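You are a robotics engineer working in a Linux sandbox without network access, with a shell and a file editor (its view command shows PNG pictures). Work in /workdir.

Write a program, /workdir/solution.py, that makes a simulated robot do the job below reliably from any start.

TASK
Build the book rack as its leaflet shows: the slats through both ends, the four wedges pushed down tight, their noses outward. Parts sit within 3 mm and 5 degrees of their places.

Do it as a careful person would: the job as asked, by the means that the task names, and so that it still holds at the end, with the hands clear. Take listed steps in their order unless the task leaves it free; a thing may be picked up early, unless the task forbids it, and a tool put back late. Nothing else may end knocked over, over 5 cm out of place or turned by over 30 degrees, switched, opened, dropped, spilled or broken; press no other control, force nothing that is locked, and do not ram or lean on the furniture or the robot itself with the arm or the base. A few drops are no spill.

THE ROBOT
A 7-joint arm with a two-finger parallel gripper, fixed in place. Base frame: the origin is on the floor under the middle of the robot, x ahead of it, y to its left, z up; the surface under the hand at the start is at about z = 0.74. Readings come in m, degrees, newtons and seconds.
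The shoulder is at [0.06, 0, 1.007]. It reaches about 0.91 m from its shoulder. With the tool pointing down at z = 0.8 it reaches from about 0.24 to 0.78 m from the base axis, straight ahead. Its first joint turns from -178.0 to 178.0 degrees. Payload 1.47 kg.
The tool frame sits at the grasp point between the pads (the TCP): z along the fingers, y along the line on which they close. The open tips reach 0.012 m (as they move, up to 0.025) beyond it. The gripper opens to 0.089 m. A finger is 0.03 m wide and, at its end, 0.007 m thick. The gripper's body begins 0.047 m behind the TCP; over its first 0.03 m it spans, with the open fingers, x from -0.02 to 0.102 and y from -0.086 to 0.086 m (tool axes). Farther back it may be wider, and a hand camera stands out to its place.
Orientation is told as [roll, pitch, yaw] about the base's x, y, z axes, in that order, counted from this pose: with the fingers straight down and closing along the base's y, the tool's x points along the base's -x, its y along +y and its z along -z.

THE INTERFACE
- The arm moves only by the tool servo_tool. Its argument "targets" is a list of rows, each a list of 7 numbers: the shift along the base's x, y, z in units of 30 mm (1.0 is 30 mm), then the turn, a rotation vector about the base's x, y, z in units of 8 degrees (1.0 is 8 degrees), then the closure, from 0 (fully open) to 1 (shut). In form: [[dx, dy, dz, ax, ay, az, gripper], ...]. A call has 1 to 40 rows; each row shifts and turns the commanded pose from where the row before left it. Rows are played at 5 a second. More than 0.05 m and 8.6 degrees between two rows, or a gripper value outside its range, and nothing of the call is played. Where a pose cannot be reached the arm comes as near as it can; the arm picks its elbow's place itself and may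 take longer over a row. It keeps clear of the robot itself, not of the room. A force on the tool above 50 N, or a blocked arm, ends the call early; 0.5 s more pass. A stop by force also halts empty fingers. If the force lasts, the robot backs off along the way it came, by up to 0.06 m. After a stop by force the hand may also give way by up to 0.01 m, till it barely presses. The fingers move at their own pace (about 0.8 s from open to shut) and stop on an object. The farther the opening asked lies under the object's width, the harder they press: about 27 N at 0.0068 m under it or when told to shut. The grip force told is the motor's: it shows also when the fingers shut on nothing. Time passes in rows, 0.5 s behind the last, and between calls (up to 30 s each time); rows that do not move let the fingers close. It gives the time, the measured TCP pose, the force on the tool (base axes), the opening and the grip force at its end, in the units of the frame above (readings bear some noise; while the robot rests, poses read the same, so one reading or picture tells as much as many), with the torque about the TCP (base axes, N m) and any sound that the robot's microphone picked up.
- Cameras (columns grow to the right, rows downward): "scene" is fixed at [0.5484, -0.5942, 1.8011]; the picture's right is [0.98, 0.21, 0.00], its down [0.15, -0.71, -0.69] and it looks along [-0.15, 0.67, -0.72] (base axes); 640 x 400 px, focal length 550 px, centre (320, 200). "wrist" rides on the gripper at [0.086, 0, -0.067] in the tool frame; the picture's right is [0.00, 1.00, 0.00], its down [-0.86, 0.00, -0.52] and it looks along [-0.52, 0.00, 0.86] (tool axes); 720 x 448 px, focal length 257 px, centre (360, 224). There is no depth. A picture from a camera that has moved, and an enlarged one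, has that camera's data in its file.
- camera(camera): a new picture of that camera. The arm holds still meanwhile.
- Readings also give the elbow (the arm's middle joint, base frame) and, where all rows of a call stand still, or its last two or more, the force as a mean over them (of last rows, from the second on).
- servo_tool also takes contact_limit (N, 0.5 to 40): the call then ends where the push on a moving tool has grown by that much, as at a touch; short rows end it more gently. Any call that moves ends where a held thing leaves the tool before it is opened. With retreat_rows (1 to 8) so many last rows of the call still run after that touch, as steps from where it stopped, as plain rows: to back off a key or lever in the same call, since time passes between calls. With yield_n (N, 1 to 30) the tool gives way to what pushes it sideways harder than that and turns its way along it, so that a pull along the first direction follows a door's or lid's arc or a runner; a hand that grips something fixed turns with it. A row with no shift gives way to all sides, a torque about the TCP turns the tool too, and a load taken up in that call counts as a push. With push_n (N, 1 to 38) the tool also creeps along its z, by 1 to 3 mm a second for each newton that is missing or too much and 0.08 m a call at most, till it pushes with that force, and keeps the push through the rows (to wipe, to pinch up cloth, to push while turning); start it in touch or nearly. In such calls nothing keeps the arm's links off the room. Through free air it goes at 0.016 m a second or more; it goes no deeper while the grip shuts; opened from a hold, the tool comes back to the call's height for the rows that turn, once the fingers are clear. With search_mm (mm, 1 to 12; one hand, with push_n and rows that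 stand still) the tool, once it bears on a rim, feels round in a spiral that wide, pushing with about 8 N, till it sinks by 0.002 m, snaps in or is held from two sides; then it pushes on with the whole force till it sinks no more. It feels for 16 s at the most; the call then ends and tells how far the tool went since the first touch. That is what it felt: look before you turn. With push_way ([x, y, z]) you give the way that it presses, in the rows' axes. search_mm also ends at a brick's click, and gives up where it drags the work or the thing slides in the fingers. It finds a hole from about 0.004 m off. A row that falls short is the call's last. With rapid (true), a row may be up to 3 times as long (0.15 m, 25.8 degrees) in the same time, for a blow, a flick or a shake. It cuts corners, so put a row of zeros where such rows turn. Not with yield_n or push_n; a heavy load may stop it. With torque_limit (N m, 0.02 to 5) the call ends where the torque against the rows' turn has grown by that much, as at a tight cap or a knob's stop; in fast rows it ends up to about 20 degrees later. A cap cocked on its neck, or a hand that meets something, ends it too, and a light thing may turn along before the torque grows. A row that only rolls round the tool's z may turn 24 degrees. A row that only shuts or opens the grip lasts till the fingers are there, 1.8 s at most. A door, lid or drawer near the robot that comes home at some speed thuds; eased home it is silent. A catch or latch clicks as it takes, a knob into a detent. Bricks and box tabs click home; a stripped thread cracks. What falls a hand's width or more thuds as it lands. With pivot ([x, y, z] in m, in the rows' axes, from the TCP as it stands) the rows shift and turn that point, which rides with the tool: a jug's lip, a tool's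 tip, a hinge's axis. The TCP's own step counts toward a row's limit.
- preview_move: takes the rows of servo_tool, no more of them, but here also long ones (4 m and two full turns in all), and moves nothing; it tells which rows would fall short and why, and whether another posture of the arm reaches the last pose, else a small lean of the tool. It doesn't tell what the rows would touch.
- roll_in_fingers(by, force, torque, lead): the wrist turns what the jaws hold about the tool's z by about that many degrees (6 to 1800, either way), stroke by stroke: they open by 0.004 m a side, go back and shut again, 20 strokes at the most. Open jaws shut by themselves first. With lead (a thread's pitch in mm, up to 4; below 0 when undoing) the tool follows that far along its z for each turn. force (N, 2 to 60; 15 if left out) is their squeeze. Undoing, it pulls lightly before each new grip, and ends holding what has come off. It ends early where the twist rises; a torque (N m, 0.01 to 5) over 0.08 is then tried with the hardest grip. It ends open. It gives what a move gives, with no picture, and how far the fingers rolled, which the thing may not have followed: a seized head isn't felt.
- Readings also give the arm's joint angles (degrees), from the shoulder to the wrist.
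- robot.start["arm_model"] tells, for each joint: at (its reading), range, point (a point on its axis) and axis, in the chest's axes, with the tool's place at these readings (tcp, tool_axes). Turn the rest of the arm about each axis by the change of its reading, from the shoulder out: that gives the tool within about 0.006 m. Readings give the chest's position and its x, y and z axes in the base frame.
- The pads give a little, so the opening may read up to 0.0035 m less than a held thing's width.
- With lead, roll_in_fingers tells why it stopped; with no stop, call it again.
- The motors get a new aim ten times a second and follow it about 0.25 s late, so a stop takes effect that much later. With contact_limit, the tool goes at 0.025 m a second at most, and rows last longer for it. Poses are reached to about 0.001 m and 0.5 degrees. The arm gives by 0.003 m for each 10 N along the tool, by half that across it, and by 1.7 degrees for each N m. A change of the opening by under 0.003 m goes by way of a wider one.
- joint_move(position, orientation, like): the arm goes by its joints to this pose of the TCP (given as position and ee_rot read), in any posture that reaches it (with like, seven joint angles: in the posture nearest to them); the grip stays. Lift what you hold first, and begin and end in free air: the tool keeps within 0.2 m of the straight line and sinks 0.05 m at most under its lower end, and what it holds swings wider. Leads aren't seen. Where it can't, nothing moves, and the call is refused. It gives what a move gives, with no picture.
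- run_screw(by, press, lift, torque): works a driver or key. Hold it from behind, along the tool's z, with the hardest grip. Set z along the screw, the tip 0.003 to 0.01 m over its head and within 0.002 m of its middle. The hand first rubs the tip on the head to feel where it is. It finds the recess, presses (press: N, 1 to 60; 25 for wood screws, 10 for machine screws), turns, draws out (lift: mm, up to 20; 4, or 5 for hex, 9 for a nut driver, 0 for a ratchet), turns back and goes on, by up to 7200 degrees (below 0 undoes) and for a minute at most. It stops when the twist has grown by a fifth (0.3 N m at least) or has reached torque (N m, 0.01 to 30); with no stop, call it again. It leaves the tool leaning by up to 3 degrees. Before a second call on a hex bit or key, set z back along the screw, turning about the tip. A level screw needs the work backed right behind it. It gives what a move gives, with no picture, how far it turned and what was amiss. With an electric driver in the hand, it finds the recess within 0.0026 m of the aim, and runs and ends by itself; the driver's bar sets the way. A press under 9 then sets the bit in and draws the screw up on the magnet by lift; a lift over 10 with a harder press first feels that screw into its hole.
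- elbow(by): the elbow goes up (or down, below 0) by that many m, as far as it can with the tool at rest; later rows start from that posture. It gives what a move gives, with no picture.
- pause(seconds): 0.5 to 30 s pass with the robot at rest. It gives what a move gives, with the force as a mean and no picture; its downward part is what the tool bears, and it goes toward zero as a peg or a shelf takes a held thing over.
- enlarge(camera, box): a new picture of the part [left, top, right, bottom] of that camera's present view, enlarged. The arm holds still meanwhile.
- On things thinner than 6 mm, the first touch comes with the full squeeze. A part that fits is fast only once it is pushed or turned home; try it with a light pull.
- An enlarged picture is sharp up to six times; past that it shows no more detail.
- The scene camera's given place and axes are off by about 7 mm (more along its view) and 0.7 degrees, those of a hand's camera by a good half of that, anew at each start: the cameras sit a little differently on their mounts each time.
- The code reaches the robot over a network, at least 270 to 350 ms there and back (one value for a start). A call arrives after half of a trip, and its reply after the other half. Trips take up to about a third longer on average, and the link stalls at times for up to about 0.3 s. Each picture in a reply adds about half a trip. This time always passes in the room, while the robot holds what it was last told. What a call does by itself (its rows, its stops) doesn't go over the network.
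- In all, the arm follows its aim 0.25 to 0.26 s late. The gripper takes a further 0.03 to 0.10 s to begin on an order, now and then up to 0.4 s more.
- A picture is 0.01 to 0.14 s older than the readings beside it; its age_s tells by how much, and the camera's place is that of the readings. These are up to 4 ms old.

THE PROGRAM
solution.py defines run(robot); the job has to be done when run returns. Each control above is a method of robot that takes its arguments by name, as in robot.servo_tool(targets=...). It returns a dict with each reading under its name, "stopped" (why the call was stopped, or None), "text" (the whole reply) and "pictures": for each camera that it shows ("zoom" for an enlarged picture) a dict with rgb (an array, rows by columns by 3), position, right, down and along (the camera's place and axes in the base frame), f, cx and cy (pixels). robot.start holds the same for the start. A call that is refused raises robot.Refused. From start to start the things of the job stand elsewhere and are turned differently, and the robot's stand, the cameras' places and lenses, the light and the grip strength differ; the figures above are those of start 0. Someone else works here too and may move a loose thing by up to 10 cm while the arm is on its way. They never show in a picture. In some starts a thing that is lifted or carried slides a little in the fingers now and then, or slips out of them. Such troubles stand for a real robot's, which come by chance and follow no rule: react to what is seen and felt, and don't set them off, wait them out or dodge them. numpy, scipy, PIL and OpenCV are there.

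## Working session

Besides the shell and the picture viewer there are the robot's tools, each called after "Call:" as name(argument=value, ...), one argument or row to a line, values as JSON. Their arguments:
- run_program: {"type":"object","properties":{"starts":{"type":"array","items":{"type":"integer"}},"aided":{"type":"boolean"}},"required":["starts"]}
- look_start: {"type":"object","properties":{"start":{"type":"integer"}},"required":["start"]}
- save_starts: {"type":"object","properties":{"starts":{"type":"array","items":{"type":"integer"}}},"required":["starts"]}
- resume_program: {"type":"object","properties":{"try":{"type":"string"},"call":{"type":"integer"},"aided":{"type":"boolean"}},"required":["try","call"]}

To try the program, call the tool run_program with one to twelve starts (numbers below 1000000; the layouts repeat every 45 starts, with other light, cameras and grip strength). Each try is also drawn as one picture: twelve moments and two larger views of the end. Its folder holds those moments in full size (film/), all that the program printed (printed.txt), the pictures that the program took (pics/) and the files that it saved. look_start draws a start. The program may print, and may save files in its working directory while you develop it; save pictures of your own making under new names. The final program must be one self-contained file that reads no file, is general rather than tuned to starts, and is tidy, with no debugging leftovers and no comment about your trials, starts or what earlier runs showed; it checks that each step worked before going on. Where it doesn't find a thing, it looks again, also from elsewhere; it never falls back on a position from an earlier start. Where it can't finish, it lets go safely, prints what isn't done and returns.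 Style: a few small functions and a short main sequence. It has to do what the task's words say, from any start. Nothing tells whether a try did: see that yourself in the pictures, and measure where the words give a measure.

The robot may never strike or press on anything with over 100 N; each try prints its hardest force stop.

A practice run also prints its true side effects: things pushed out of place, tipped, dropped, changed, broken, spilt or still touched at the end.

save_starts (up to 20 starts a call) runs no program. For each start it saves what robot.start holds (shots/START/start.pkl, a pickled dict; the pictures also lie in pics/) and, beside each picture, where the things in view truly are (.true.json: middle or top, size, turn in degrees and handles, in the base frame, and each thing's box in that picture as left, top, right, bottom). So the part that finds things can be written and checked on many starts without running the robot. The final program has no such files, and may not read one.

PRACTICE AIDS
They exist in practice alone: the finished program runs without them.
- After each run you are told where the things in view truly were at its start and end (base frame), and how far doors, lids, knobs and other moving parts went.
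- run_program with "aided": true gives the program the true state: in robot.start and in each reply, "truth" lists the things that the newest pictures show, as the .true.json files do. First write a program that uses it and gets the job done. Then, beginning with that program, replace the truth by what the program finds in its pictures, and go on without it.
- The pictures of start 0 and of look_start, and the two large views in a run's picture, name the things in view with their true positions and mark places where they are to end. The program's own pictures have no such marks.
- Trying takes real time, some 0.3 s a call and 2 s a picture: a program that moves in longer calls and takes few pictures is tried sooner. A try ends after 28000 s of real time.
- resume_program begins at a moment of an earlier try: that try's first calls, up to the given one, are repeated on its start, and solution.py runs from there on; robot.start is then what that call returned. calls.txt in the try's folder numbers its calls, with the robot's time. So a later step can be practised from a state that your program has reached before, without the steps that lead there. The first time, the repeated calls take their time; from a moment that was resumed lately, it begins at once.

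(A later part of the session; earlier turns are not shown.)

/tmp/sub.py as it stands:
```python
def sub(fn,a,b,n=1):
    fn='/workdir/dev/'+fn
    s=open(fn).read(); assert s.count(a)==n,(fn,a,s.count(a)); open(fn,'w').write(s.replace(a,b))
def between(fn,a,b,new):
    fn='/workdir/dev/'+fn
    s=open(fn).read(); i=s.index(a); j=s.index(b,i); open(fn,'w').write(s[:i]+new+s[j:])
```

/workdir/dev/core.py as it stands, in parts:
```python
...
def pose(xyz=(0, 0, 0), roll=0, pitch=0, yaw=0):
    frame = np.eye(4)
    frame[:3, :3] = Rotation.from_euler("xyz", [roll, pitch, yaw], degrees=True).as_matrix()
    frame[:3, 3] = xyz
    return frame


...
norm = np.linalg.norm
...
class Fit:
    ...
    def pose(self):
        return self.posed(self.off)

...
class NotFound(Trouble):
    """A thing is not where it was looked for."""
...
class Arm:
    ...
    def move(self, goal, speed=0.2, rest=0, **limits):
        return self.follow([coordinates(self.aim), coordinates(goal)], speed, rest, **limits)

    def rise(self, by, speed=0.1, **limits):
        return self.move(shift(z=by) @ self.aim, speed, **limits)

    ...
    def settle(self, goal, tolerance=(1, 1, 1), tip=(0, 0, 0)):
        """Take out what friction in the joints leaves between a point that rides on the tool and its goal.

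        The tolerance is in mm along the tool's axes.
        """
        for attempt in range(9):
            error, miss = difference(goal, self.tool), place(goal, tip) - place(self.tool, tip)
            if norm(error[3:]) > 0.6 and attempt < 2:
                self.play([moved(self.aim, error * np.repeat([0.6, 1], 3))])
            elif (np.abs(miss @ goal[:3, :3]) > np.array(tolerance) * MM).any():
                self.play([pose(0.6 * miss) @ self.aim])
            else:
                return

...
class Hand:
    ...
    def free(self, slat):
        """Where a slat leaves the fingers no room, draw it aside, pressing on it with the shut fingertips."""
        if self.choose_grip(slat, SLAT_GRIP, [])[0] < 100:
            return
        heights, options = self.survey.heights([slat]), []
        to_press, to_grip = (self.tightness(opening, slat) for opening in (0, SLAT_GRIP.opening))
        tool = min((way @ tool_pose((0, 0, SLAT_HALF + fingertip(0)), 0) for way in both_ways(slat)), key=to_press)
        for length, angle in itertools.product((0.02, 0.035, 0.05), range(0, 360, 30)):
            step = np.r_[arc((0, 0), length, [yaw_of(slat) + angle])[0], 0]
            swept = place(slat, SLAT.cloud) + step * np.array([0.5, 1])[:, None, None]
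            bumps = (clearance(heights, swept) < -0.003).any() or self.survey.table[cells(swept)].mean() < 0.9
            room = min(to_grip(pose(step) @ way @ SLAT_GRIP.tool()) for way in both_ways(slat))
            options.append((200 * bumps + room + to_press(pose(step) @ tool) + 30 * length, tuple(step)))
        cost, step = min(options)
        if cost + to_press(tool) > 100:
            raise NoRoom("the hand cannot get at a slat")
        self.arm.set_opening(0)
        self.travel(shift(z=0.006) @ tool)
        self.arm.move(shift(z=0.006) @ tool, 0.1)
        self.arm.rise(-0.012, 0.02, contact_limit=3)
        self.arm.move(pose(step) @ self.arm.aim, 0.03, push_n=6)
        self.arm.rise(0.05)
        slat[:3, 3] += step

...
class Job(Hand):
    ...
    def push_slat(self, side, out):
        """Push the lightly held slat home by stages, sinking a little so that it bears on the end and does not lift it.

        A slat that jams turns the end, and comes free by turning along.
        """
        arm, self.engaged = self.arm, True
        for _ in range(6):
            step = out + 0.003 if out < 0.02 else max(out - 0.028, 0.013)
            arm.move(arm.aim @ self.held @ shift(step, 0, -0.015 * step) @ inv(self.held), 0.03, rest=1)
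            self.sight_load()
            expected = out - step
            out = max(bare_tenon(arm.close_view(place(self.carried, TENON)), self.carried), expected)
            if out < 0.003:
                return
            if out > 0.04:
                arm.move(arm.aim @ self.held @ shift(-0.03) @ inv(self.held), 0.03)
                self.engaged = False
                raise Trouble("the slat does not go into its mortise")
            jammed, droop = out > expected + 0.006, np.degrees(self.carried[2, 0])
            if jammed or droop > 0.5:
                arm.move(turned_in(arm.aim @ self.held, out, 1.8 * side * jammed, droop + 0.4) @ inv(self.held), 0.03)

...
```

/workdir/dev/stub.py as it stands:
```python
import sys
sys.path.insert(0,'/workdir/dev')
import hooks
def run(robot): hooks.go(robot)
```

```bash
cd /workdir/runs/056_start187; sed -n 1,40p log.txt | cut -c1-210; ls; cat printed.txt | head -30
```

```text
> look_around 0 c0
   c3 t7 joint 0 {} at [ 98.5 523.1 1090.1] [0.0, 22.0, -135.1] F [0.1, -0.2, -0.9]  w 0.04  [72.6, -3.8, 18.8, 106.5, -16.4, 62.6, 52.3]
   survey end 0.62 end 0.51 holder 0.48 slat 0.70 slat 0.60 board 0.56 | t23
   ends [497. 129.8 741.8 -4. 0.2 65.9] [503. 420.8 739. 0. 0. 61.8] slats [275.6 451.2 749.4 0.7 0.2 43.4] [199.3 594.1 771.6 -0.2 1.1 44. ] wedges 4
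> calibrate c13
   route z 1090..1090..1017 goal [ 539.8 336.2 1016.9 -246.5 -10.  0. ] turn -111 bend 0
   route z 1017..1017..932 goal [ 495.9 437.1 931.6 -246.5 20.  0. ] turn 0 bend 0
   route z 932..990..990 goal [ 549.1 464.6 990.3 -136.5 -0.  0. ] turn 110 bend 0
   route z 990..990..930 goal [529.2 407.7 929.6 -26.5 25. 0. ] turn 110 bend 0
   route z 1090..1090..1008 goal [ 403.7 470.2 1008. -26.5 -15.  0. ] turn -0 bend 40
   fit 1 an end 0.74 off [10.2 -6.8 4.9 0.1 -0.3 -0.3] pose [513.8 426.6 743.9 0.1 -0.3 61.5]
   fit 2 an end 0.62 off [10.1 -5.9 2.8 0.1 -0.5 -0.2] pose [513. 426.9 741.8 0.1 -0.5 61.6]
   fit 3 an end 0.80 off [ 1.6 -1.5 4.1 0.4 0.2 -0.3] pose [505. 421.5 743.1 0.4 0.2 61.5]
   fit 4 an end 0.70 off [ 0.1 -11.3 2.5 -0.4 0.5 -0.1] pose [513. 415.5 741.5 -0.4 0.5 61.7]
   fit 5 an end 0.72 off [ 0. -10.5 5.2 -0.2 0. -0.3] pose [512.3 415.8 744.3 -0.2 0. 61.5]
   fit 6 an end 0.74 off [ 0. -0.1 0.1 -0. 0. 0. ] pose [511.2 421.3 741.2 0. -0. 61.9]
   fit 7 an end 0.63 off [-0. 0. 0.1 -0. -0. 0. ] pose [511. 421.3 741.2 0. -0.1 61.9]
   fit 8 an end 0.79 off [-0.2 -0.1 -0.1 -0. 0. 0. ] pose [511.1 421.1 741. 0. -0. 61.9]
   fit 9 an end 0.70 off [-0.2 0. 0.2 -0.1 0.1 0. ] pose [510.9 421.2 741.3 -0.1 0. 61.9]
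   fit 10 an end 0.72 off [ 0.1 0. -0. -0. -0.1 0. ] pose [511.1 421.5 741.1 0. -0.1 61.9]
   fit 11 an end 0.74 off [ 0. -0.1 0. -0. 0. 0. ] pose [511.2 421.3 741.2 0.1 -0. 61.9]
   fit 12 an end 0.63 off [-0. 0.1 0. -0. -0. 0. ] pose [511. 421.4 741.2 0.1 -0.1 61.9]
   fit 13 an end 0.79 off [-0.2 -0.1 -0.1 -0. 0.1 0. ] pose [511.1 421.2 741.1 0.1 -0. 61.9]
   fit 14 an end 0.70 off [-0.2 -0. 0.1 -0.1 0.1 0. ] pose [511. 421.2 741.2 -0. 0. 61.9]
   fit 15 an end 0.72 off [ 0.1 0. -0. -0. -0.1 -0. ] pose [511.1 421.4 741.2 0.1 -0.1 61.9]
   lens [ 2.01 -2.98 -0.1 0.27 0.41 -0.16]
> look_around 0 c25
   survey end 0.69 end 0.64 holder 0.59 slat 0.76 slat 0.71 board 0.41 board 0.65 | t90
   ends [505.2 131. 745.5 -4.6 0.1 65.9] [510.6 421.4 741. 0. 0. 62.1] slats [283.1 450.2 747.4 -0.2 -0. 43.6] [205.1 593.6 769.2 -0.7 0.1 44.1] wedges 4
> stand_first_end c38
 > free [283.1 450.2 747.4 -0.2 -0. 43.6] c38
   route z 1090..1090..918 goal [ 283. 450.3 783.3 -136.4 0.  0.2] turn -1 bend 40
   c42 t109 servo 5 {'cont': 3} at [283.4 450. 771.5] [0.1, 0.1, -136.5] F [-0.6, 0.0, -0.3]  w 0.0001  
   c43 t112 servo 10 {'push': 6} at [307.5 427.1 764.3] [-0.1, 0.1, -136.5] F [-2.5, 2.9, 6.4]  w 0.0001  
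 > free [205.1 593.6 769.2 -0.7 0.1 44.1] c44
 > pick an end [510.6 421.4 741. 0. 0. 62.1] c44
   route z 917..917..917 goal [ 510.6 421.4 899. -207.9 -0.  0. ] turn -71 bend 0
   fit 16 an end 0.66 off [-0.2 -0.7 -0.1 -0. -0. -0.2] pose [511.2 420.9 741. -0. -0. 61.9]
   held: width 0.0178 grip 27.8 [ 0. -0. 83. 180. 0. -90.]
 > put [464. 456. 740. 0. 0. -44.] c53
calls.txt
film
film.png
fit001.jpg
fit002.jpg
fit003.jpg
fit004.jpg
fit005.jpg
fit006.jpg
fit007.jpg
fit008.jpg
fit009.jpg
fit010.jpg
fit011.jpg
fit012.jpg
fit013.jpg
fit014.jpg
fit015.jpg
fit016.jpg
fit017.jpg
fit018.jpg
fit019.jpg
fit020.jpg
fit021.jpg
fit022.jpg
fit023.jpg
fit024.jpg
fit025.jpg
fit026.jpg
fit027.jpg
fit028.jpg
fit029.jpg
fit030.jpg
fit031.jpg
fit032.jpg
fit033.jpg
fit034.jpg
fit035.jpg
fit036.jpg
fit037.jpg
fit038.jpg
fit039.jpg
fit040.jpg
fit041.jpg
fit042.jpg
fit043.jpg
fit044.jpg
fit045.jpg
fit046.jpg
fit047.jpg
fit048.jpg
fit049.jpg
fit050.jpg
fit051.jpg
fit052.jpg
fit053.jpg
fit054.jpg
fit055.jpg
fit056.jpg
fit057.jpg
fit058.jpg
fit059.jpg
fit060.jpg
fit061.jpg
fit062.jpg
fit063.jpg
fit064.jpg
fit065.jpg
fit066.jpg
fit067.jpg
fit068.jpg
fit069.jpg
fit070.jpg
fit071.jpg
fit072.jpg
fit073.jpg
fit074.jpg
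fit075.jpg
fit076.jpg
fit077.jpg
fit078.jpg
fit079.jpg
fit080.jpg
fit081.jpg
fit082.jpg
fit083.jpg
fit084.jpg
fit085.jpg
fit086.jpg
fit087.jpg
fit088.jpg
fit089.jpg
fit090.jpg
fit091.jpg
fit092.jpg
fit093.jpg
fit094.jpg
fit095.jpg
fit096.jpg
fit097.jpg
fit098.jpg
fit099.jpg
fit100.jpg
fit101.jpg
fit102.jpg
fit103.jpg
fit104.jpg
fit105.jpg
fit106.jpg
fit107.jpg
fit108.jpg
fit109.jpg
fit110.jpg
fit111.jpg
held061.pkl
held064.pkl
held071.pkl
held074.pkl
held089.pkl
held092.pkl
held099.pkl
held102.pkl
log.txt
pics
printed.txt
solution.py
state0.pkl
state104.pkl
state143.pkl
state227.pkl
state25.pkl
state263.pkl
state312.pkl
state354.pkl
state399.pkl
state442.pkl
state484.pkl
state526.pkl
state73.pkl
survey117.pkl
survey13.pkl
survey156.pkl
survey240.pkl
survey276.pkl
survey325.pkl
survey367.pkl
survey38.pkl
survey412.pkl
survey455.pkl
survey497.pkl
survey539.pkl
survey86.pkl
the first end: an end is not where it was
the first slat: the slat does not go into its mortise
the first slat: the slat is not home
The rack is built.
```

```bash
cd /workdir/runs; for f in 04[5-9]_*/log.txt 05*_*/log.txt; do grep -B12 "does not go into its mortise" $f | grep "bare" | tail -1 | sed "s|^|$f |"; done; echo; cat 04[5-9]_*/log.txt 05*_*/log.txt | grep -A3 "^ > push_slat.* 0.06" | grep bare | awk '{print int($2)}' | sort -n | uniq -c; echo; cat 04[0-9]_*/log.txt 05*_*/log.txt | grep -A3 "> free" | grep "'cont': 3" | cut -c1-150
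```

```text
056_start187/log.txt    bare 40.3

      3 0
      1 25
      7 26
     22 27
     22 28
     21 29
     12 30
      4 31
      1 32
      1 36
      1 40

   c131 t303 servo 5 {'cont': 3} at [283.8 448.5 776.2] [-0.6, -0.4, -136.2] F [-0.7, -0.1, 0.0]  w 0.0 stopped in row 5: TOUCH 
   c130 t287 servo 5 {'cont': 3} at [282.3 449.7 776.3] [0.4, 0.0, -136.3] F [-0.9, -0.6, 1.5]  w 0.0 stopped in row 5: TOUCH 
   c17 t361 servo 10 {'cont': 3} at [213.8 556.1 795.4] [-0.2, -2.5, 125.2] F [-1.1, -0.7, 0.1]  w 0.0 stopped in row 6: TOUCH 
   c43 t419 servo 9 {'cont': 3} at [209.8 554.5 793.8] [0.2, 0.3, 141.9] F [-0.4, -0.3, 1.3]  w 0.0 stopped in row 6: TOUCH 
   c243 t577 servo 5 {'cont': 3} at [281.5 449.1 776.3] [-0.3, 0.3, -136.4] F [0.7, -0.2, 0.2]  w 0.0 stopped in row 5: TOUCH 
   c42 t109 servo 5 {'cont': 3} at [283.4 450. 771.5] [0.1, 0.1, -136.5] F [-0.6, 0.0, -0.3]  w 0.0001  
   c160 t365 servo 5 {'cont': 3} at [619.4 245. 776.2] [0.4, 0.1, -133.3] F [0.0, -0.4, 1.5]  w 0.0 stopped in row 4: TOUCH 
```

```bash
cd /workdir/dev; cat > /tmp/e58.py <<'EOF'
import sys; sys.path.insert(0,'/workdir/dev')
from sub import *
sub('p6_hand.py','''        self.arm.rise(-0.012, 0.02, contact_limit=3)
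        self.arm.move(pose(step)''','''        if not self.arm.rise(-0.014, 0.02, contact_limit=3):
            raise NotFound("a slat is not where it was")
        self.arm.move(pose(step)''')
sub('p3_arm.py','''        The tolerance is in mm along the tool's axes.
        """
        for attempt in range(9):
''','''        The tolerance is in mm along the tool's axes. It does not push on against what is in the way.
        """
        for attempt in range(9):
            if norm(self.reading["wrist_force"]) > 8:
                return
''')
sub('p7_job.py','if out > 0.04:','if out > 0.043:')
EOF
python3 /tmp/e58.py && python3 build.py && python3 -c "import core" && cp stub.py ../solution.py && cp core.py /tmp/core_057.py
```

```text
(no output)
```

Call:
run_program(
  starts=[225,226,227,228,229,230,231,232,233,234,235,236],
)

```text
start 225: the program ran to its end; ended at 1324 s after 613 calls; force stops 0; side effects: none; picture: runs/057_start225/film.png
truly, at the start (base frame, m): rack end middle [0.343, 0.425, 0.802], turned 143.0 degrees; rack end middle [0.633, 0.235, 0.807], turned 41.0 degrees; slat middle [0.137, 0.558, 0.767], turned 55.0 degrees; slat middle [0.205, 0.51, 0.767], turned 55.0 degrees; wedge middle [0.565, 0.005, 0.782], turned -51.0 degrees; wedge middle [0.608, 0.04, 0.782], turned -51.0 degrees; wedge middle [0.651, 0.075, 0.782], turned -51.0 degrees; wedge middle [0.694, 0.109, 0.782], turned -51.0 degrees; slat board middle [0.171, 0.534, 0.75], turned -35.0 degrees; book rack leaflet middle [0.53, 0.646, 0.873], turned -50.0 degrees
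truly, at the end (base frame, m): rack end middle [0.396, 0.22, 0.802], turned 98.0 degrees; rack end middle [0.372, 0.396, 0.802], turned 98.0 degrees; slat middle [0.351, 0.303, 0.785], turned 98.0 degrees; slat middle [0.416, 0.312, 0.785], turned 98.0 degrees; wedge middle [0.432, 0.203, 0.793], turned -82.0 degrees; wedge middle [0.367, 0.194, 0.793], turned -82.0 degrees; wedge middle [0.336, 0.412, 0.793], turned 98.0 degrees; wedge middle [0.401, 0.422, 0.793], turned 98.0 degrees; wedge board middle [0.599, 0.121, 0.759], turned -51.0 degrees; book rack leaflet middle [0.53, 0.646, 0.873], turned -50.0 degrees; slat board middle [0.171, 0.534, 0.75], turned -35.0 degrees
the second slat: it slipped out of the fingers
the third wedge: it slipped out of the fingers
the fourth wedge: a wedge is not in the fingers as it was
The rack is built.

start 226: the program ran to its end; ended at 1198 s after 535 calls; force stops 0; side effects: none; picture: runs/057_start226/film.png
truly, at the start (base frame, m): rack end middle [0.177, 0.428, 0.802], turned -74.0 degrees; rack end middle [0.4, 0.445, 0.802], turned -39.0 degrees; slat middle [0.064, 0.661, 0.767], turned 48.0 degrees; slat middle [0.127, 0.604, 0.767], turned 48.0 degrees; wedge middle [0.508, 0.146, 0.782], turned -56.0 degrees; wedge middle [0.553, 0.177, 0.782], turned -56.0 degrees; wedge middle [0.599, 0.207, 0.782], turned -56.0 degrees; wedge middle [0.645, 0.238, 0.782], turned -56.0 degrees; wedge board middle [0.553, 0.258, 0.759], turned -56.0 degrees
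truly, at the end (base frame, m): rack end middle [0.348, 0.551, 0.802], turned -51.0 degrees; rack end middle [0.46, 0.413, 0.802], turned -51.0 degrees; slat middle [0.379, 0.461, 0.785], turned 129.0 degrees; slat middle [0.43, 0.503, 0.785], turned 129.0 degrees; wedge middle [0.499, 0.417, 0.793], turned -51.0 degrees; wedge middle [0.448, 0.375, 0.793], turned -51.0 degrees; wedge middle [0.31, 0.547, 0.793], turned 129.0 degrees; wedge middle [0.36, 0.588, 0.793], turned 129.0 degrees; book rack leaflet middle [0.513, 0.739, 0.873], turned -32.0 degrees; wedge board middle [0.555, 0.259, 0.759], turned -56.0 degrees; slat board middle [0.096, 0.633, 0.75], turned -42.0 degrees
the third wedge: it slipped out of the fingers
The rack is built.

start 227: the program ran to its end; ended at 848 s after 416 calls; force stops 0; side effects: none; picture: runs/057_start227/film.png
truly, at the start (base frame, m): rack end middle [0.329, 0.512, 0.802], turned -45.0 degrees; rack end middle [0.434, 0.382, 0.802], turned 39.0 degrees; slat middle [0.055, 0.638, 0.767], turned 45.0 degrees; slat middle [0.15, 0.487, 0.746], turned 49.0 degrees; wedge middle [0.521, 0.027, 0.782], turned -40.0 degrees; wedge middle [0.557, 0.069, 0.782], turned -40.0 degrees; wedge middle [0.592, 0.111, 0.782], turned -40.0 degrees; wedge middle [0.628, 0.153, 0.782], turned -40.0 degrees; wedge board middle [0.535, 0.147, 0.759], turned -40.0 degrees
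truly, at the end (base frame, m): rack end middle [0.457, 0.37, 0.802], turned 27.0 degrees; rack end middle [0.299, 0.288, 0.802], turned 27.0 degrees; slat middle [0.363, 0.358, 0.785], turned 27.0 degrees; slat middle [0.393, 0.3, 0.785], turned 27.0 degrees; wedge middle [0.295, 0.249, 0.793], turned -153.0 degrees; wedge middle [0.265, 0.307, 0.793], turned -153.0 degrees; wedge middle [0.461, 0.409, 0.793], turned 27.0 degrees; wedge middle [0.491, 0.351, 0.793], turned 27.0 degrees; wedge board middle [0.534, 0.148, 0.759], turned -40.0 degrees
The rack is built.

start 228: the program ran to its end; ended at 884 s after 435 calls; force stops 0; side effects: none; picture: runs/057_start228/film.png
truly, at the start (base frame, m): rack end middle [0.384, 0.406, 0.802], turned -109.0 degrees; rack end middle [0.647, 0.273, 0.807], turned 176.0 degrees; slat middle [0.237, 0.629, 0.767], turned 47.0 degrees; slat middle [0.299, 0.572, 0.767], turned 47.0 degrees; wedge middle [0.643, 0.042, 0.782], turned -49.0 degrees; wedge middle [0.684, 0.078, 0.782], turned -49.0 degrees; wedge middle [0.726, 0.114, 0.782], turned -49.0 degrees; wedge middle [0.767, 0.15, 0.782], turned -49.0 degrees; wedge board middle [0.674, 0.158, 0.759], turned -49.0 degrees
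truly, at the end (base frame, m): rack end middle [0.458, 0.266, 0.802], turned -90.0 degrees; rack end middle [0.457, 0.444, 0.802], turned -90.0 degrees; slat middle [0.425, 0.355, 0.785], turned 90.0 degrees; slat middle [0.49, 0.355, 0.785], turned 90.0 degrees; wedge middle [0.49, 0.244, 0.793], turned -90.0 degrees; wedge middle [0.425, 0.244, 0.793], turned -90.0 degrees; wedge middle [0.424, 0.465, 0.793], turned 90.0 degrees; wedge middle [0.49, 0.465, 0.793], turned 90.0 degrees; wedge board middle [0.678, 0.161, 0.759], turned -49.0 degrees; slat board middle [0.268, 0.601, 0.75], turned -43.0 degrees; book rack leaflet middle [0.64, 0.713, 0.873], turned -54.0 degrees
The rack is built.

start 229: the program ran to its end; ended at 842 s after 422 calls; force stops 0; side effects: none; picture: runs/057_start229/film.png
truly, at the start (base frame, m): rack end middle [0.33, 0.548, 0.802], turned -175.0 degrees; rack end middle [0.334, 0.311, 0.802], turned -130.0 degrees; slat middle [0.078, 0.66, 0.767], turned 51.0 degrees; slat middle [0.144, 0.607, 0.767], turned 51.0 degrees; wedge middle [0.516, 0.028, 0.782], turned -29.0 degrees; wedge middle [0.542, 0.076, 0.782], turned -29.0 degrees; wedge middle [0.569, 0.124, 0.782], turned -29.0 degrees; wedge middle [0.596, 0.172, 0.782], turned -29.0 degrees; slat board middle [0.111, 0.633, 0.75], turned -39.0 degrees
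truly, at the end (base frame, m): rack end middle [0.486, 0.417, 0.802], turned 141.0 degrees; rack end middle [0.349, 0.529, 0.802], turned -39.0 degrees; slat middle [0.397, 0.448, 0.785], turned 141.0 degrees; slat middle [0.438, 0.498, 0.785], turned 141.0 degrees; wedge middle [0.524, 0.428, 0.793], turned -39.0 degrees; wedge middle [0.482, 0.377, 0.793], turned -39.0 degrees; wedge middle [0.312, 0.518, 0.793], turned 141.0 degrees; wedge middle [0.353, 0.568, 0.793], turned 141.0 degrees; book rack leaflet middle [0.514, 0.662, 0.873], turned -41.0 degrees; slat board middle [0.111, 0.633, 0.75], turned -39.0 degrees; wedge board middle [0.505, 0.149, 0.759], turned -29.0 degrees
The rack is built.

start 230: the program ran to its end; ended at 856 s after 433 calls; force stops 0; side effects: none; picture: runs/057_start230/film.png
truly, at the start (base frame, m): rack end middle [0.332, 0.45, 0.802], turned -64.0 degrees; rack end middle [0.426, 0.254, 0.802], turned -95.0 degrees; slat middle [0.179, 0.6, 0.767], turned 45.0 degrees; slat middle [0.239, 0.541, 0.767], turned 45.0 degrees; wedge middle [0.64, 0.057, 0.782], turned -50.0 degrees; wedge middle [0.682, 0.092, 0.782], turned -50.0 degrees; wedge middle [0.724, 0.127, 0.782], turned -50.0 degrees; wedge middle [0.766, 0.163, 0.782], turned -50.0 degrees; wedge board middle [0.673, 0.173, 0.759], turned -50.0 degrees
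truly, at the end (base frame, m): rack end middle [0.397, 0.505, 0.802], turned -32.0 degrees; rack end middle [0.547, 0.41, 0.802], turned -32.0 degrees; slat middle [0.49, 0.485, 0.785], turned -32.0 degrees; slat middle [0.454, 0.43, 0.785], turned -32.0 degrees; wedge middle [0.361, 0.489, 0.793], turned 148.0 degrees; wedge middle [0.397, 0.545, 0.793], turned 148.0 degrees; wedge middle [0.583, 0.426, 0.793], turned -32.0 degrees; wedge middle [0.548, 0.371, 0.793], turned -32.0 degrees; book rack leaflet middle [0.659, 0.667, 0.873], turned -50.0 degrees; slat board middle [0.209, 0.57, 0.75], turned -45.0 degrees
The rack is built.

start 231: the program ran to its end; ended at 920 s after 438 calls; force stops 0; side effects: none; picture: runs/057_start231/film.png
truly, at the start (base frame, m): rack end middle [0.188, 0.514, 0.802], turned 100.0 degrees; rack end middle [0.34, 0.422, 0.802], turned 123.0 degrees; slat middle [0.077, 0.749, 0.767], turned 46.0 degrees; slat middle [0.286, 0.688, 0.752], turned 127.0 degrees; wedge middle [0.523, 0.2, 0.782], turned -57.0 degrees; wedge middle [0.569, 0.23, 0.782], turned -57.0 degrees; wedge middle [0.615, 0.26, 0.782], turned -57.0 degrees; wedge middle [0.661, 0.29, 0.782], turned -57.0 degrees; wedge board middle [0.57, 0.311, 0.759], turned -57.0 degrees
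truly, at the end (base frame, m): rack end middle [0.443, 0.444, 0.802], turned 33.0 degrees; rack end middle [0.293, 0.348, 0.802], turned 33.0 degrees; slat middle [0.35, 0.424, 0.785], turned 33.0 degrees; slat middle [0.386, 0.368, 0.785], turned 33.0 degrees; wedge middle [0.293, 0.309, 0.793], turned -147.0 degrees; wedge middle [0.257, 0.364, 0.793], turned -147.0 degrees; wedge middle [0.443, 0.484, 0.793], turned 33.0 degrees; wedge middle [0.479, 0.428, 0.793], turned 33.0 degrees; wedge board middle [0.569, 0.311, 0.759], turned -57.0 degrees
The rack is built.

start 232: the program ran to its end; ended at 1011 s after 493 calls; force stops 0; side effects: none; picture: runs/057_start232/film.png
truly, at the start (base frame, m): rack end middle [0.511, 0.421, 0.802], turned 62.0 degrees; rack end middle [0.502, 0.133, 0.807], turned -114.0 degrees; slat middle [0.205, 0.593, 0.767], turned 44.0 degrees; slat middle [0.283, 0.449, 0.746], turned -136.0 degrees; wedge middle [0.638, -0.028, 0.782], turned -43.0 degrees; wedge middle [0.676, 0.012, 0.782], turned -43.0 degrees; wedge middle [0.713, 0.053, 0.782], turned -43.0 degrees; wedge middle [0.751, 0.093, 0.782], turned -43.0 degrees
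truly, at the end (base frame, m): rack end middle [0.571, 0.289, 0.802], turned 48.0 degrees; rack end middle [0.452, 0.157, 0.802], turned -132.0 degrees; slat middle [0.487, 0.245, 0.785], turned 48.0 degrees; slat middle [0.536, 0.201, 0.785], turned -132.0 degrees; wedge middle [0.462, 0.119, 0.793], turned -132.0 degrees; wedge middle [0.413, 0.163, 0.793], turned -132.0 degrees; wedge middle [0.561, 0.327, 0.793], turned 48.0 degrees; wedge middle [0.609, 0.283, 0.793], turned 48.0 degrees; wedge board middle [0.657, 0.093, 0.759], turned -43.0 degrees; book rack leaflet middle [0.685, 0.588, 0.873], turned -52.0 degrees
finding the parts: an end is not where it was
The rack is built.

start 233: the program ran to its end; ended at 923 s after 466 calls; force stops 0; side effects: none; picture: runs/057_start233/film.png
truly, at the start (base frame, m): rack end middle [0.386, 0.427, 0.802], turned -52.0 degrees; rack end middle [0.518, 0.191, 0.811], turned 119.0 degrees; slat middle [0.228, 0.619, 0.767], turned 41.0 degrees; slat middle [0.283, 0.556, 0.767], turned 41.0 degrees; wedge middle [0.602, 0.111, 0.782], turned -44.0 degrees; wedge middle [0.64, 0.15, 0.782], turned -44.0 degrees; wedge middle [0.679, 0.189, 0.782], turned -44.0 degrees; wedge middle [0.717, 0.229, 0.782], turned -44.0 degrees
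truly, at the end (base frame, m): rack end middle [0.304, 0.369, 0.802], turned 17.0 degrees; rack end middle [0.475, 0.42, 0.802], turned -163.0 degrees; slat middle [0.38, 0.426, 0.785], turned 17.0 degrees; slat middle [0.399, 0.363, 0.785], turned 17.0 degrees; wedge middle [0.294, 0.331, 0.793], turned -163.0 degrees; wedge middle [0.275, 0.394, 0.793], turned -163.0 degrees; wedge middle [0.486, 0.458, 0.793], turned 17.0 degrees; wedge middle [0.505, 0.394, 0.793], turned 17.0 degrees; slat board middle [0.256, 0.588, 0.75], turned -49.0 degrees; wedge board middle [0.625, 0.231, 0.759], turned -44.0 degrees; book rack leaflet middle [0.614, 0.708, 0.873], turned -49.0 degrees
The rack is built.

start 234: the program ran to its end; ended at 857 s after 423 calls; force stops 0; side effects: none; picture: runs/057_start234/film.png
truly, at the start (base frame, m): rack end middle [0.195, 0.466, 0.802], turned 49.0 degrees; rack end middle [0.416, 0.379, 0.802], turned -148.0 degrees; slat middle [0.093, 0.682, 0.767], turned 46.0 degrees; slat middle [0.154, 0.624, 0.767], turned 46.0 degrees; wedge middle [0.542, 0.109, 0.782], turned -46.0 degrees; wedge middle [0.581, 0.147, 0.782], turned -46.0 degrees; wedge middle [0.621, 0.185, 0.782], turned -46.0 degrees; wedge middle [0.66, 0.223, 0.782], turned -46.0 degrees; slat board middle [0.123, 0.653, 0.75], turned -44.0 degrees; book rack leaflet middle [0.493, 0.723, 0.873], turned -48.0 degrees
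truly, at the end (base frame, m): rack end middle [0.38, 0.534, 0.802], turned -47.0 degrees; rack end middle [0.5, 0.403, 0.802], turned -47.0 degrees; slat middle [0.416, 0.446, 0.785], turned 133.0 degrees; slat middle [0.465, 0.491, 0.785], turned 133.0 degrees; wedge middle [0.539, 0.409, 0.793], turned -47.0 degrees; wedge middle [0.491, 0.365, 0.793], turned -47.0 degrees; wedge middle [0.342, 0.527, 0.793], turned 133.0 degrees; wedge middle [0.39, 0.572, 0.793], turned 133.0 degrees; book rack leaflet middle [0.493, 0.723, 0.873], turned -48.0 degrees; wedge board middle [0.567, 0.227, 0.759], turned -46.0 degrees
The rack is built.

start 235: the program ran to its end; ended at 1022 s after 462 calls; force stops 0; side effects: none; picture: runs/057_start235/film.png
truly, at the start (base frame, m): rack end middle [0.386, 0.392, 0.802], turned -146.0 degrees; rack end middle [0.525, 0.254, 0.807], turned -69.0 degrees; slat middle [0.201, 0.665, 0.767], turned 64.0 degrees; slat middle [0.276, 0.627, 0.767], turned 64.0 degrees; wedge middle [0.619, 0.175, 0.782], turned -48.0 degrees; wedge middle [0.7, 0.25, 0.782], turned -48.0 degrees; wedge middle [0.74, 0.287, 0.782], turned -48.0 degrees; slat board middle [0.239, 0.646, 0.75], turned -26.0 degrees
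truly, at the end (base frame, m): rack end middle [0.308, 0.421, 0.802], turned -170.0 degrees; rack end middle [0.483, 0.452, 0.802], turned 10.0 degrees; slat middle [0.39, 0.469, 0.785], turned 10.0 degrees; slat middle [0.401, 0.404, 0.785], turned 10.0 degrees; wedge middle [0.293, 0.385, 0.793], turned -170.0 degrees; wedge middle [0.281, 0.45, 0.793], turned -170.0 degrees; wedge middle [0.499, 0.489, 0.793], turned 10.0 degrees; wedge middle [0.51, 0.423, 0.793], turned 10.0 degrees; slat board middle [0.237, 0.646, 0.75], turned -27.0 degrees; wedge board middle [0.652, 0.297, 0.759], turned -47.0 degrees; book rack leaflet middle [0.642, 0.734, 0.873], turned -40.0 degrees
the first slat: the slat is not home
The rack is built.

start 236: the program ran to its end; ended at 871 s after 421 calls; force stops 0; side effects: none; picture: runs/057_start236/film.png
truly, at the start (base frame, m): rack end middle [0.357, 0.375, 0.802], turned -159.0 degrees; rack end middle [0.435, 0.126, 0.811], turned 24.0 degrees; slat middle [0.068, 0.64, 0.767], turned 51.0 degrees; slat middle [0.134, 0.587, 0.767], turned 51.0 degrees; wedge middle [0.524, 0.064, 0.782], turned -47.0 degrees; wedge middle [0.564, 0.102, 0.782], turned -47.0 degrees; wedge middle [0.605, 0.139, 0.782], turned -47.0 degrees; wedge middle [0.645, 0.177, 0.782], turned -47.0 degrees; slat board middle [0.101, 0.614, 0.75], turned -39.0 degrees
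truly, at the end (base frame, m): rack end middle [0.443, 0.352, 0.802], turned 164.0 degrees; rack end middle [0.272, 0.4, 0.802], turned 164.0 degrees; slat middle [0.349, 0.344, 0.785], turned -16.0 degrees; slat middle [0.366, 0.408, 0.785], turned 164.0 degrees; wedge middle [0.473, 0.378, 0.793], turned -16.0 degrees; wedge middle [0.455, 0.315, 0.793], turned -16.0 degrees; wedge middle [0.242, 0.374, 0.793], turned 164.0 degrees; wedge middle [0.26, 0.438, 0.793], turned 164.0 degrees; book rack leaflet middle [0.508, 0.638, 0.873], turned -41.0 degrees; wedge board middle [0.551, 0.182, 0.759], turned -47.0 degrees; slat board middle [0.101, 0.614, 0.75], turned -39.0 degrees
The rack is built.
```

```bash
cd /workdir/runs; grep -n -B22 -A12 "PRINT the fourth wedge" 057_start225/log.txt | cut -c1-200; echo ------; grep -n -B22 "PRINT finding" 057_start232/log.txt | cut -c1-200; echo -----; grep -n -B22 "PRINT the first slat" 057_start235/log.txt | cut -c1-200
```

```text
284-   fit 110 a wedge 0.16 off [-0.2 0.6 1.3 0.1 0. 0.2] pose [403.7 409.1 837.1 0.1 0. 98.2]
285-   fit 111 a wedge 0.11 off [-0.1 0.4 0.6 -0. 0. 0.1] pose [403.9 409.2 846.4 -0. 0. 98.1]
286- > pick a wedge [687.1 118.9 816.6 -0. -0.7 -51. ] c430
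287-   route z 918..918..918 goal [ 701.5 101. 874.9 -231.  0.7 0. ] turn -149 bend 0
288-   fit 112 a wedge 0.59 off [-0.4 -0.9 -0.1 -0.2 0. -0.3] pose [686.1 118.6 816.5 -0.2 -0.7 -51.4]
289-   held: width 0.0119 grip 28.0 [-23. 0. -2. 180. 0. -0.]
290- > insert_wedge 1 1 c437
291-  > carry [400.1 439.1 896. -0. 0. 98. ] c437
292-   route z 860..894..894 goal [396.9 461.8 894. -82. -0. 0. ] turn 149 bend 90
293-   fit 113 a wedge 0.16 off [ 0.4 -0.4 -0.5 -0.2 -0.1 0.1] pose [401.5 439.8 895.2 -0.5 -0.1 98. ]
294-   fit 114 a wedge 0.08 off [ 1.7 -0. -6.4 0. -0.6 0. ] pose [401. 441. 889.3 -0.2 -0.6 97.9]
295-   fit 115 a wedge 0.14 off [ 7. 0. -7.4 -0. 1.6 -0. ] pose [400.3 446.2 888.4 -0.2 1.7 97.9]
296-   fit 116 a wedge 0.09 off [ 2.1 -0. -4.7 0. 0.3 0. ] pose [401.1 440.3 888.7 -0.2 -5.7 98. ]
297-   fit 117 a wedge 0.09 off [ 5.1 0. -9.5 -0. -0.2 -0. ] pose [400.4 445.2 888.1 -0.2 5.9 97.9]
298-   fit 118 a wedge 0.10 off [ 5.1 0. -8.8 -0. 0.3 -0. ] pose [400.5 444.4 887. -0.2 0.4 97.9]
299-   fit 119 a wedge 0.09 off [ 2.4 0. -4.1 -0. -0. -0. ] pose [400.9 441.8 883.8 -0.2 -0. 97.9]
300-   fit 120 a wedge 0.08 off [-0.7 0. 1.4 0. 0.1 -0. ] pose [401.3 438.6 881.2 -0.2 0.2 97.9]
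301-   fit 121 a wedge 0.12 off [-2.9 -0. 6.3 -0. 1.2 -0. ] pose [401.6 436.5 878.1 -0.2 1.2 97.9]
302-   fit 122 a wedge 0.31 off [ 4.8 0.6 -9.2 -2.5 0.2 0.4] pose [400. 444.1 886.7 -2.7 0.2 98.3]
303-   fit 123 a wedge 0.32 off [ 1.8 0.4 -4.5 -2.4 -0.3 -0. ] pose [400.6 441.1 883.3 -2.7 -0.3 97.9]
304-   fit 124 a wedge 0.31 off [ 0.3 0.1 2.1 4.1 0.5 -0.4] pose [401. 439.7 881.9 3.9 0.5 97.6]
305-   fit 125 a wedge 0.32 off [-3.1 -0. 5.9 -2.3 1.1 -0.5] pose [401.6 436.3 877.7 -2.5 1.1 97.5]
306:PRINT the fourth wedge: a wedge is not in the fingers as it was
307-> let_go a wedge is not in the fingers as it was c441
308- > stow [686.1 118.6 816.5 -0.2 -0.7 -51.4] c441
309-  > carry [685.9 119. 849.5 -0.2 -0.7 -51.4] c441
310-   route z 894..894..860 goal [ 700.3 101. 847.8 -231.4 0.7 0.2] turn -149 bend 90
311-   fit 126 a wedge 0.13 off [ 0.8 -0.4 -2.5 -0.2 -0.3 0.1] pose [686.9 117.2 857.2 -0.4 -1. -51.2]
312-   fit 127 a wedge 0.10 off [ 0.7 -0. -2.6 0. -0.3 0. ] pose [687.1 117.4 857.1 -0.2 -1. -51.2]
313-   fit 128 a wedge 0.12 off [ 3.8 -0.2 -0.5 -0.1 -2.7 0. ] pose [689. 114.9 859.2 -0.3 -3.3 -51.2]
314-   fit 129 a wedge 0.10 off [ 0.2 -0. -1.5 0. -0.2 0. ] pose [685.9 119. 855.7 -0.2 -6.8 -51.2]
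315-   fit 130 a wedge 0.13 off [ 1.4 -0.1 -3.3 -0. -0.4 0. ] pose [688.5 115.6 858.6 -0.2 5. -51.2]
316-   fit 131 a wedge 0.10 off [ 0.8 -0. -2.6 -0. -0.3 0. ] pose [687.2 117.3 857.2 -0.2 -0.9 -51.2]
317-   fit 132 a wedge 0.15 off [ 3.8 -0. -7.3 0. 0.1 0. ] pose [689.1 115. 844.5 -0.2 -0.5 -51.2]
318-   fit 133 a wedge 0.15 off [ 1.3 -0. -2.4 0. 0.1 0. ] pose [687.5 117. 841.4 -0.2 -0.5 -51.2]
------
2-   c3 t8 joint 0 {} at [ 98.7 523.7 1089.8] [-0.1, 22.0, -135.2] F [0.6, -0.6, -0.3]  w 0.0399  [76.0, -3.7, 15.4, 106.5, -16.7, 62.5, 52.6]
3-   survey end 0.61 end 0.60 holder 0.52 slat 0.75 slat 0.72 board 0.64 | t24
4-   ends [505. 133.2 744.4 -4.2 0.2 65.9] [509.4 423.1 737.5 0. 0. 62. ] slats [281.5 451.1 744.5 0.6 0.1 43.8] [202.8 594.6 764.7 -0.5 0.2 44.3] wedges 4
5-> calibrate c13
6-   route z 1090..1090..1016 goal [ 545.9 338.5 1015.6 -246.7 -10.  0. ] turn -112 bend 0
7-   route z 1016..1016..930 goal [ 502.3 439.7 930.2 -246.7 20.  0. ] turn -0 bend 0
8-   route z 930..989..989 goal [ 553.4 464.7 989. -136.7 -0.  0. ] turn 110 bend 0
9-   route z 989..989..928 goal [535.7 409.7 928.2 -26.7 25. 0. ] turn 110 bend 0
10-   route z 928..1007..1007 goal [ 410.4 472.8 1006.8 -26.7 -15.  0. ] turn -0 bend 0
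11-   fit 1 an end 0.69 off [ 2.4 -3. 0.9 0. -0.2 0.1] pose [513.1 423.8 738.4 0. -0.2 62.1]
12-   fit 2 an end 0.08 off [ 8.5 1.6 0.5 -0.1 1.8 0.6] pose [512. 431.3 738. -0.1 1.8 62.7]
13-   fit 3 an end 0.09 off [ 8.3 5.4 4.1 -0.3 0.9 -0.7] pose [508.5 432.9 741.7 -0.3 0.9 61.3]
14-   fit 4 an end 0.08 off [ 9. 7.2 3.5 -0.6 1.8 -0.7] pose [507.2 434.4 741. -0.6 1.8 61.3]
15-   fit 5 an end 0.07 off [ 3.3 -1.5 -3.1 -0.2 2.3 -0.3] pose [512.2 425.3 734.4 -0.2 2.3 61.7]
16-   fit 6 an end 0.10 off [13.9 9.2 -1.9 -1.1 2.1 0.6] pose [507.7 439.7 735.7 -1.1 2.1 62.6]
17-   fit 7 an end 0.09 off [13.7 9.7 -6.2 -1. 0.9 0.4] pose [507.2 439.7 731.4 -1. 0.9 62.4]
18-   fit 8 an end 0.04 off [ 4.9 -2.5 -0.2 0. 0.5 -0.4] pose [513.8 426.3 737.3 0. 0.5 61.6]
19-   fit 9 an end 0.03 off [ 5.1 -3.1 0. 0.1 0.4 -0.2] pose [514.5 426.1 737.5 0.1 0.4 61.8]
20-   fit 10 an end 0.04 off [ 5.2 -2. -1.4 -0. 0.5 0.3] pose [513.5 426.7 736.1 -0. 0.5 62.3]
21-   fit 11 an end 0.06 off [ 5. -4.5 2.7 1.4 -0.1 0.2] pose [515.7 425.4 740.2 1.4 -0.1 62.2]
22-   fit 12 an end 0.07 off [ 5.2 -5.5 1.8 1.1 0.2 0.6] pose [516.7 425.1 739.3 1.1 0.2 62.7]
23-   fit 13 an end 0.08 off [19.2 -4.6 -1. 2.4 1.5 -0.3] pose [522.5 437.9 736.6 2.4 1.6 61.8]
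24:PRINT finding the parts: an end is not where it was
-----
66-   opening 41.1 -> 42.0 F 3.2
67-   held: width 0.042 grip 3.2 [ 15. 0. 19.2 180. 0. 180. ]
68- > carry [ 506.3 393.8 845.9 0. -8. -169.4] c76
69-   route z 803..867..867 goal [ 494.3 391.5 866.9 -169.4 -8.  0. ] turn -53 bend 98
70-   fit 32 a slat 0.65 off [ 0.6 -0.1 -1.7 0. -0.3 0. ] pose [ 505.6 394.4 842.5 -0. -8.2 -169.4]
71-   fit 33 an end 0.61 off [-0.2 1. 0.1 0. -0. -0.2] pose [323.2 424.6 740.9 0. -0. 10.4]
72-   fit 34 a slat 0.67 off [ 0. -0.1 0.6 0. -0.2 -0. ] pose [ 491.9 422.2 785.5 -0.1 -0.4 -169.4]
73-   base [ 0.4 1.3 -0.4 0.6 -2.1 2. ] w 0.042 3.2 slat [-60.7 1.5 1.8 -0. 0.9 -0.5]
74- > push_slat -1 0.06 c85
75-   ft [-0. -0.7 -1. 2.1 0.6 5. ] w 0.042 3.1 slat [-28.3 0. 0.5 -0. 0.9 -0.3]
76-   fit 35 a slat 0.60 off [-0.1 -0. -0.7 -0. -1.3 0.2] pose [ 445.3 413.4 786.3 0. -0.4 -169.8]
77-   bare 27.5
78-   ft [-0.7 -1. 0.1 3.5 2.4 -0. ] w 0.042 3.2 slat [-17. -0.4 -0.7 -0.1 -0.4 -0.2]
79-   fit 36 a slat 0.58 off [-0. -0. 0.1 -0. -0.7 -0.1] pose [ 433.4 411.8 785.4 -0. -1.1 -169.8]
80-   bare 15.0
81-   ft [-0.2 -0.8 -0.8 1.2 0.8 2. ] w 0.042 3.3 slat [-16.2 -0.2 2.5 -0.1 0.3 -0.3]
82-   ft [ 0.9 -0.9 -0.5 0.7 3.9 -1. ] w 0.042 3.1 slat [ 2.4 0.1 1.5 -0.1 0.2 -0.3]
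83-   fit 37 a slat 0.52 off [ 0. 0. -0.2 -0. -0.3 -0.1] pose [ 414.3 407.3 787.5 -0. -0.1 -170. ]
84-   bare 1.5
85-   route z 917..941..941 goal [ 350.5 430. 940.9 -170. 10.  0. ] turn 0 bend 0
86-   fit 38 an end 0.69 off [-3.1 -0.5 0.1 -0. 0. -0.6] pose [318. 423.7 741. -0. 0. 9.5]
87-   fit 39 a slat 0.71 off [ 0.4 0.3 -1.7 0.1 -1.6 -0.2] pose [ 414.1 407.4 785.5 -0. -1.6 -170.1]
88:PRINT the first slat: the slat is not home
```

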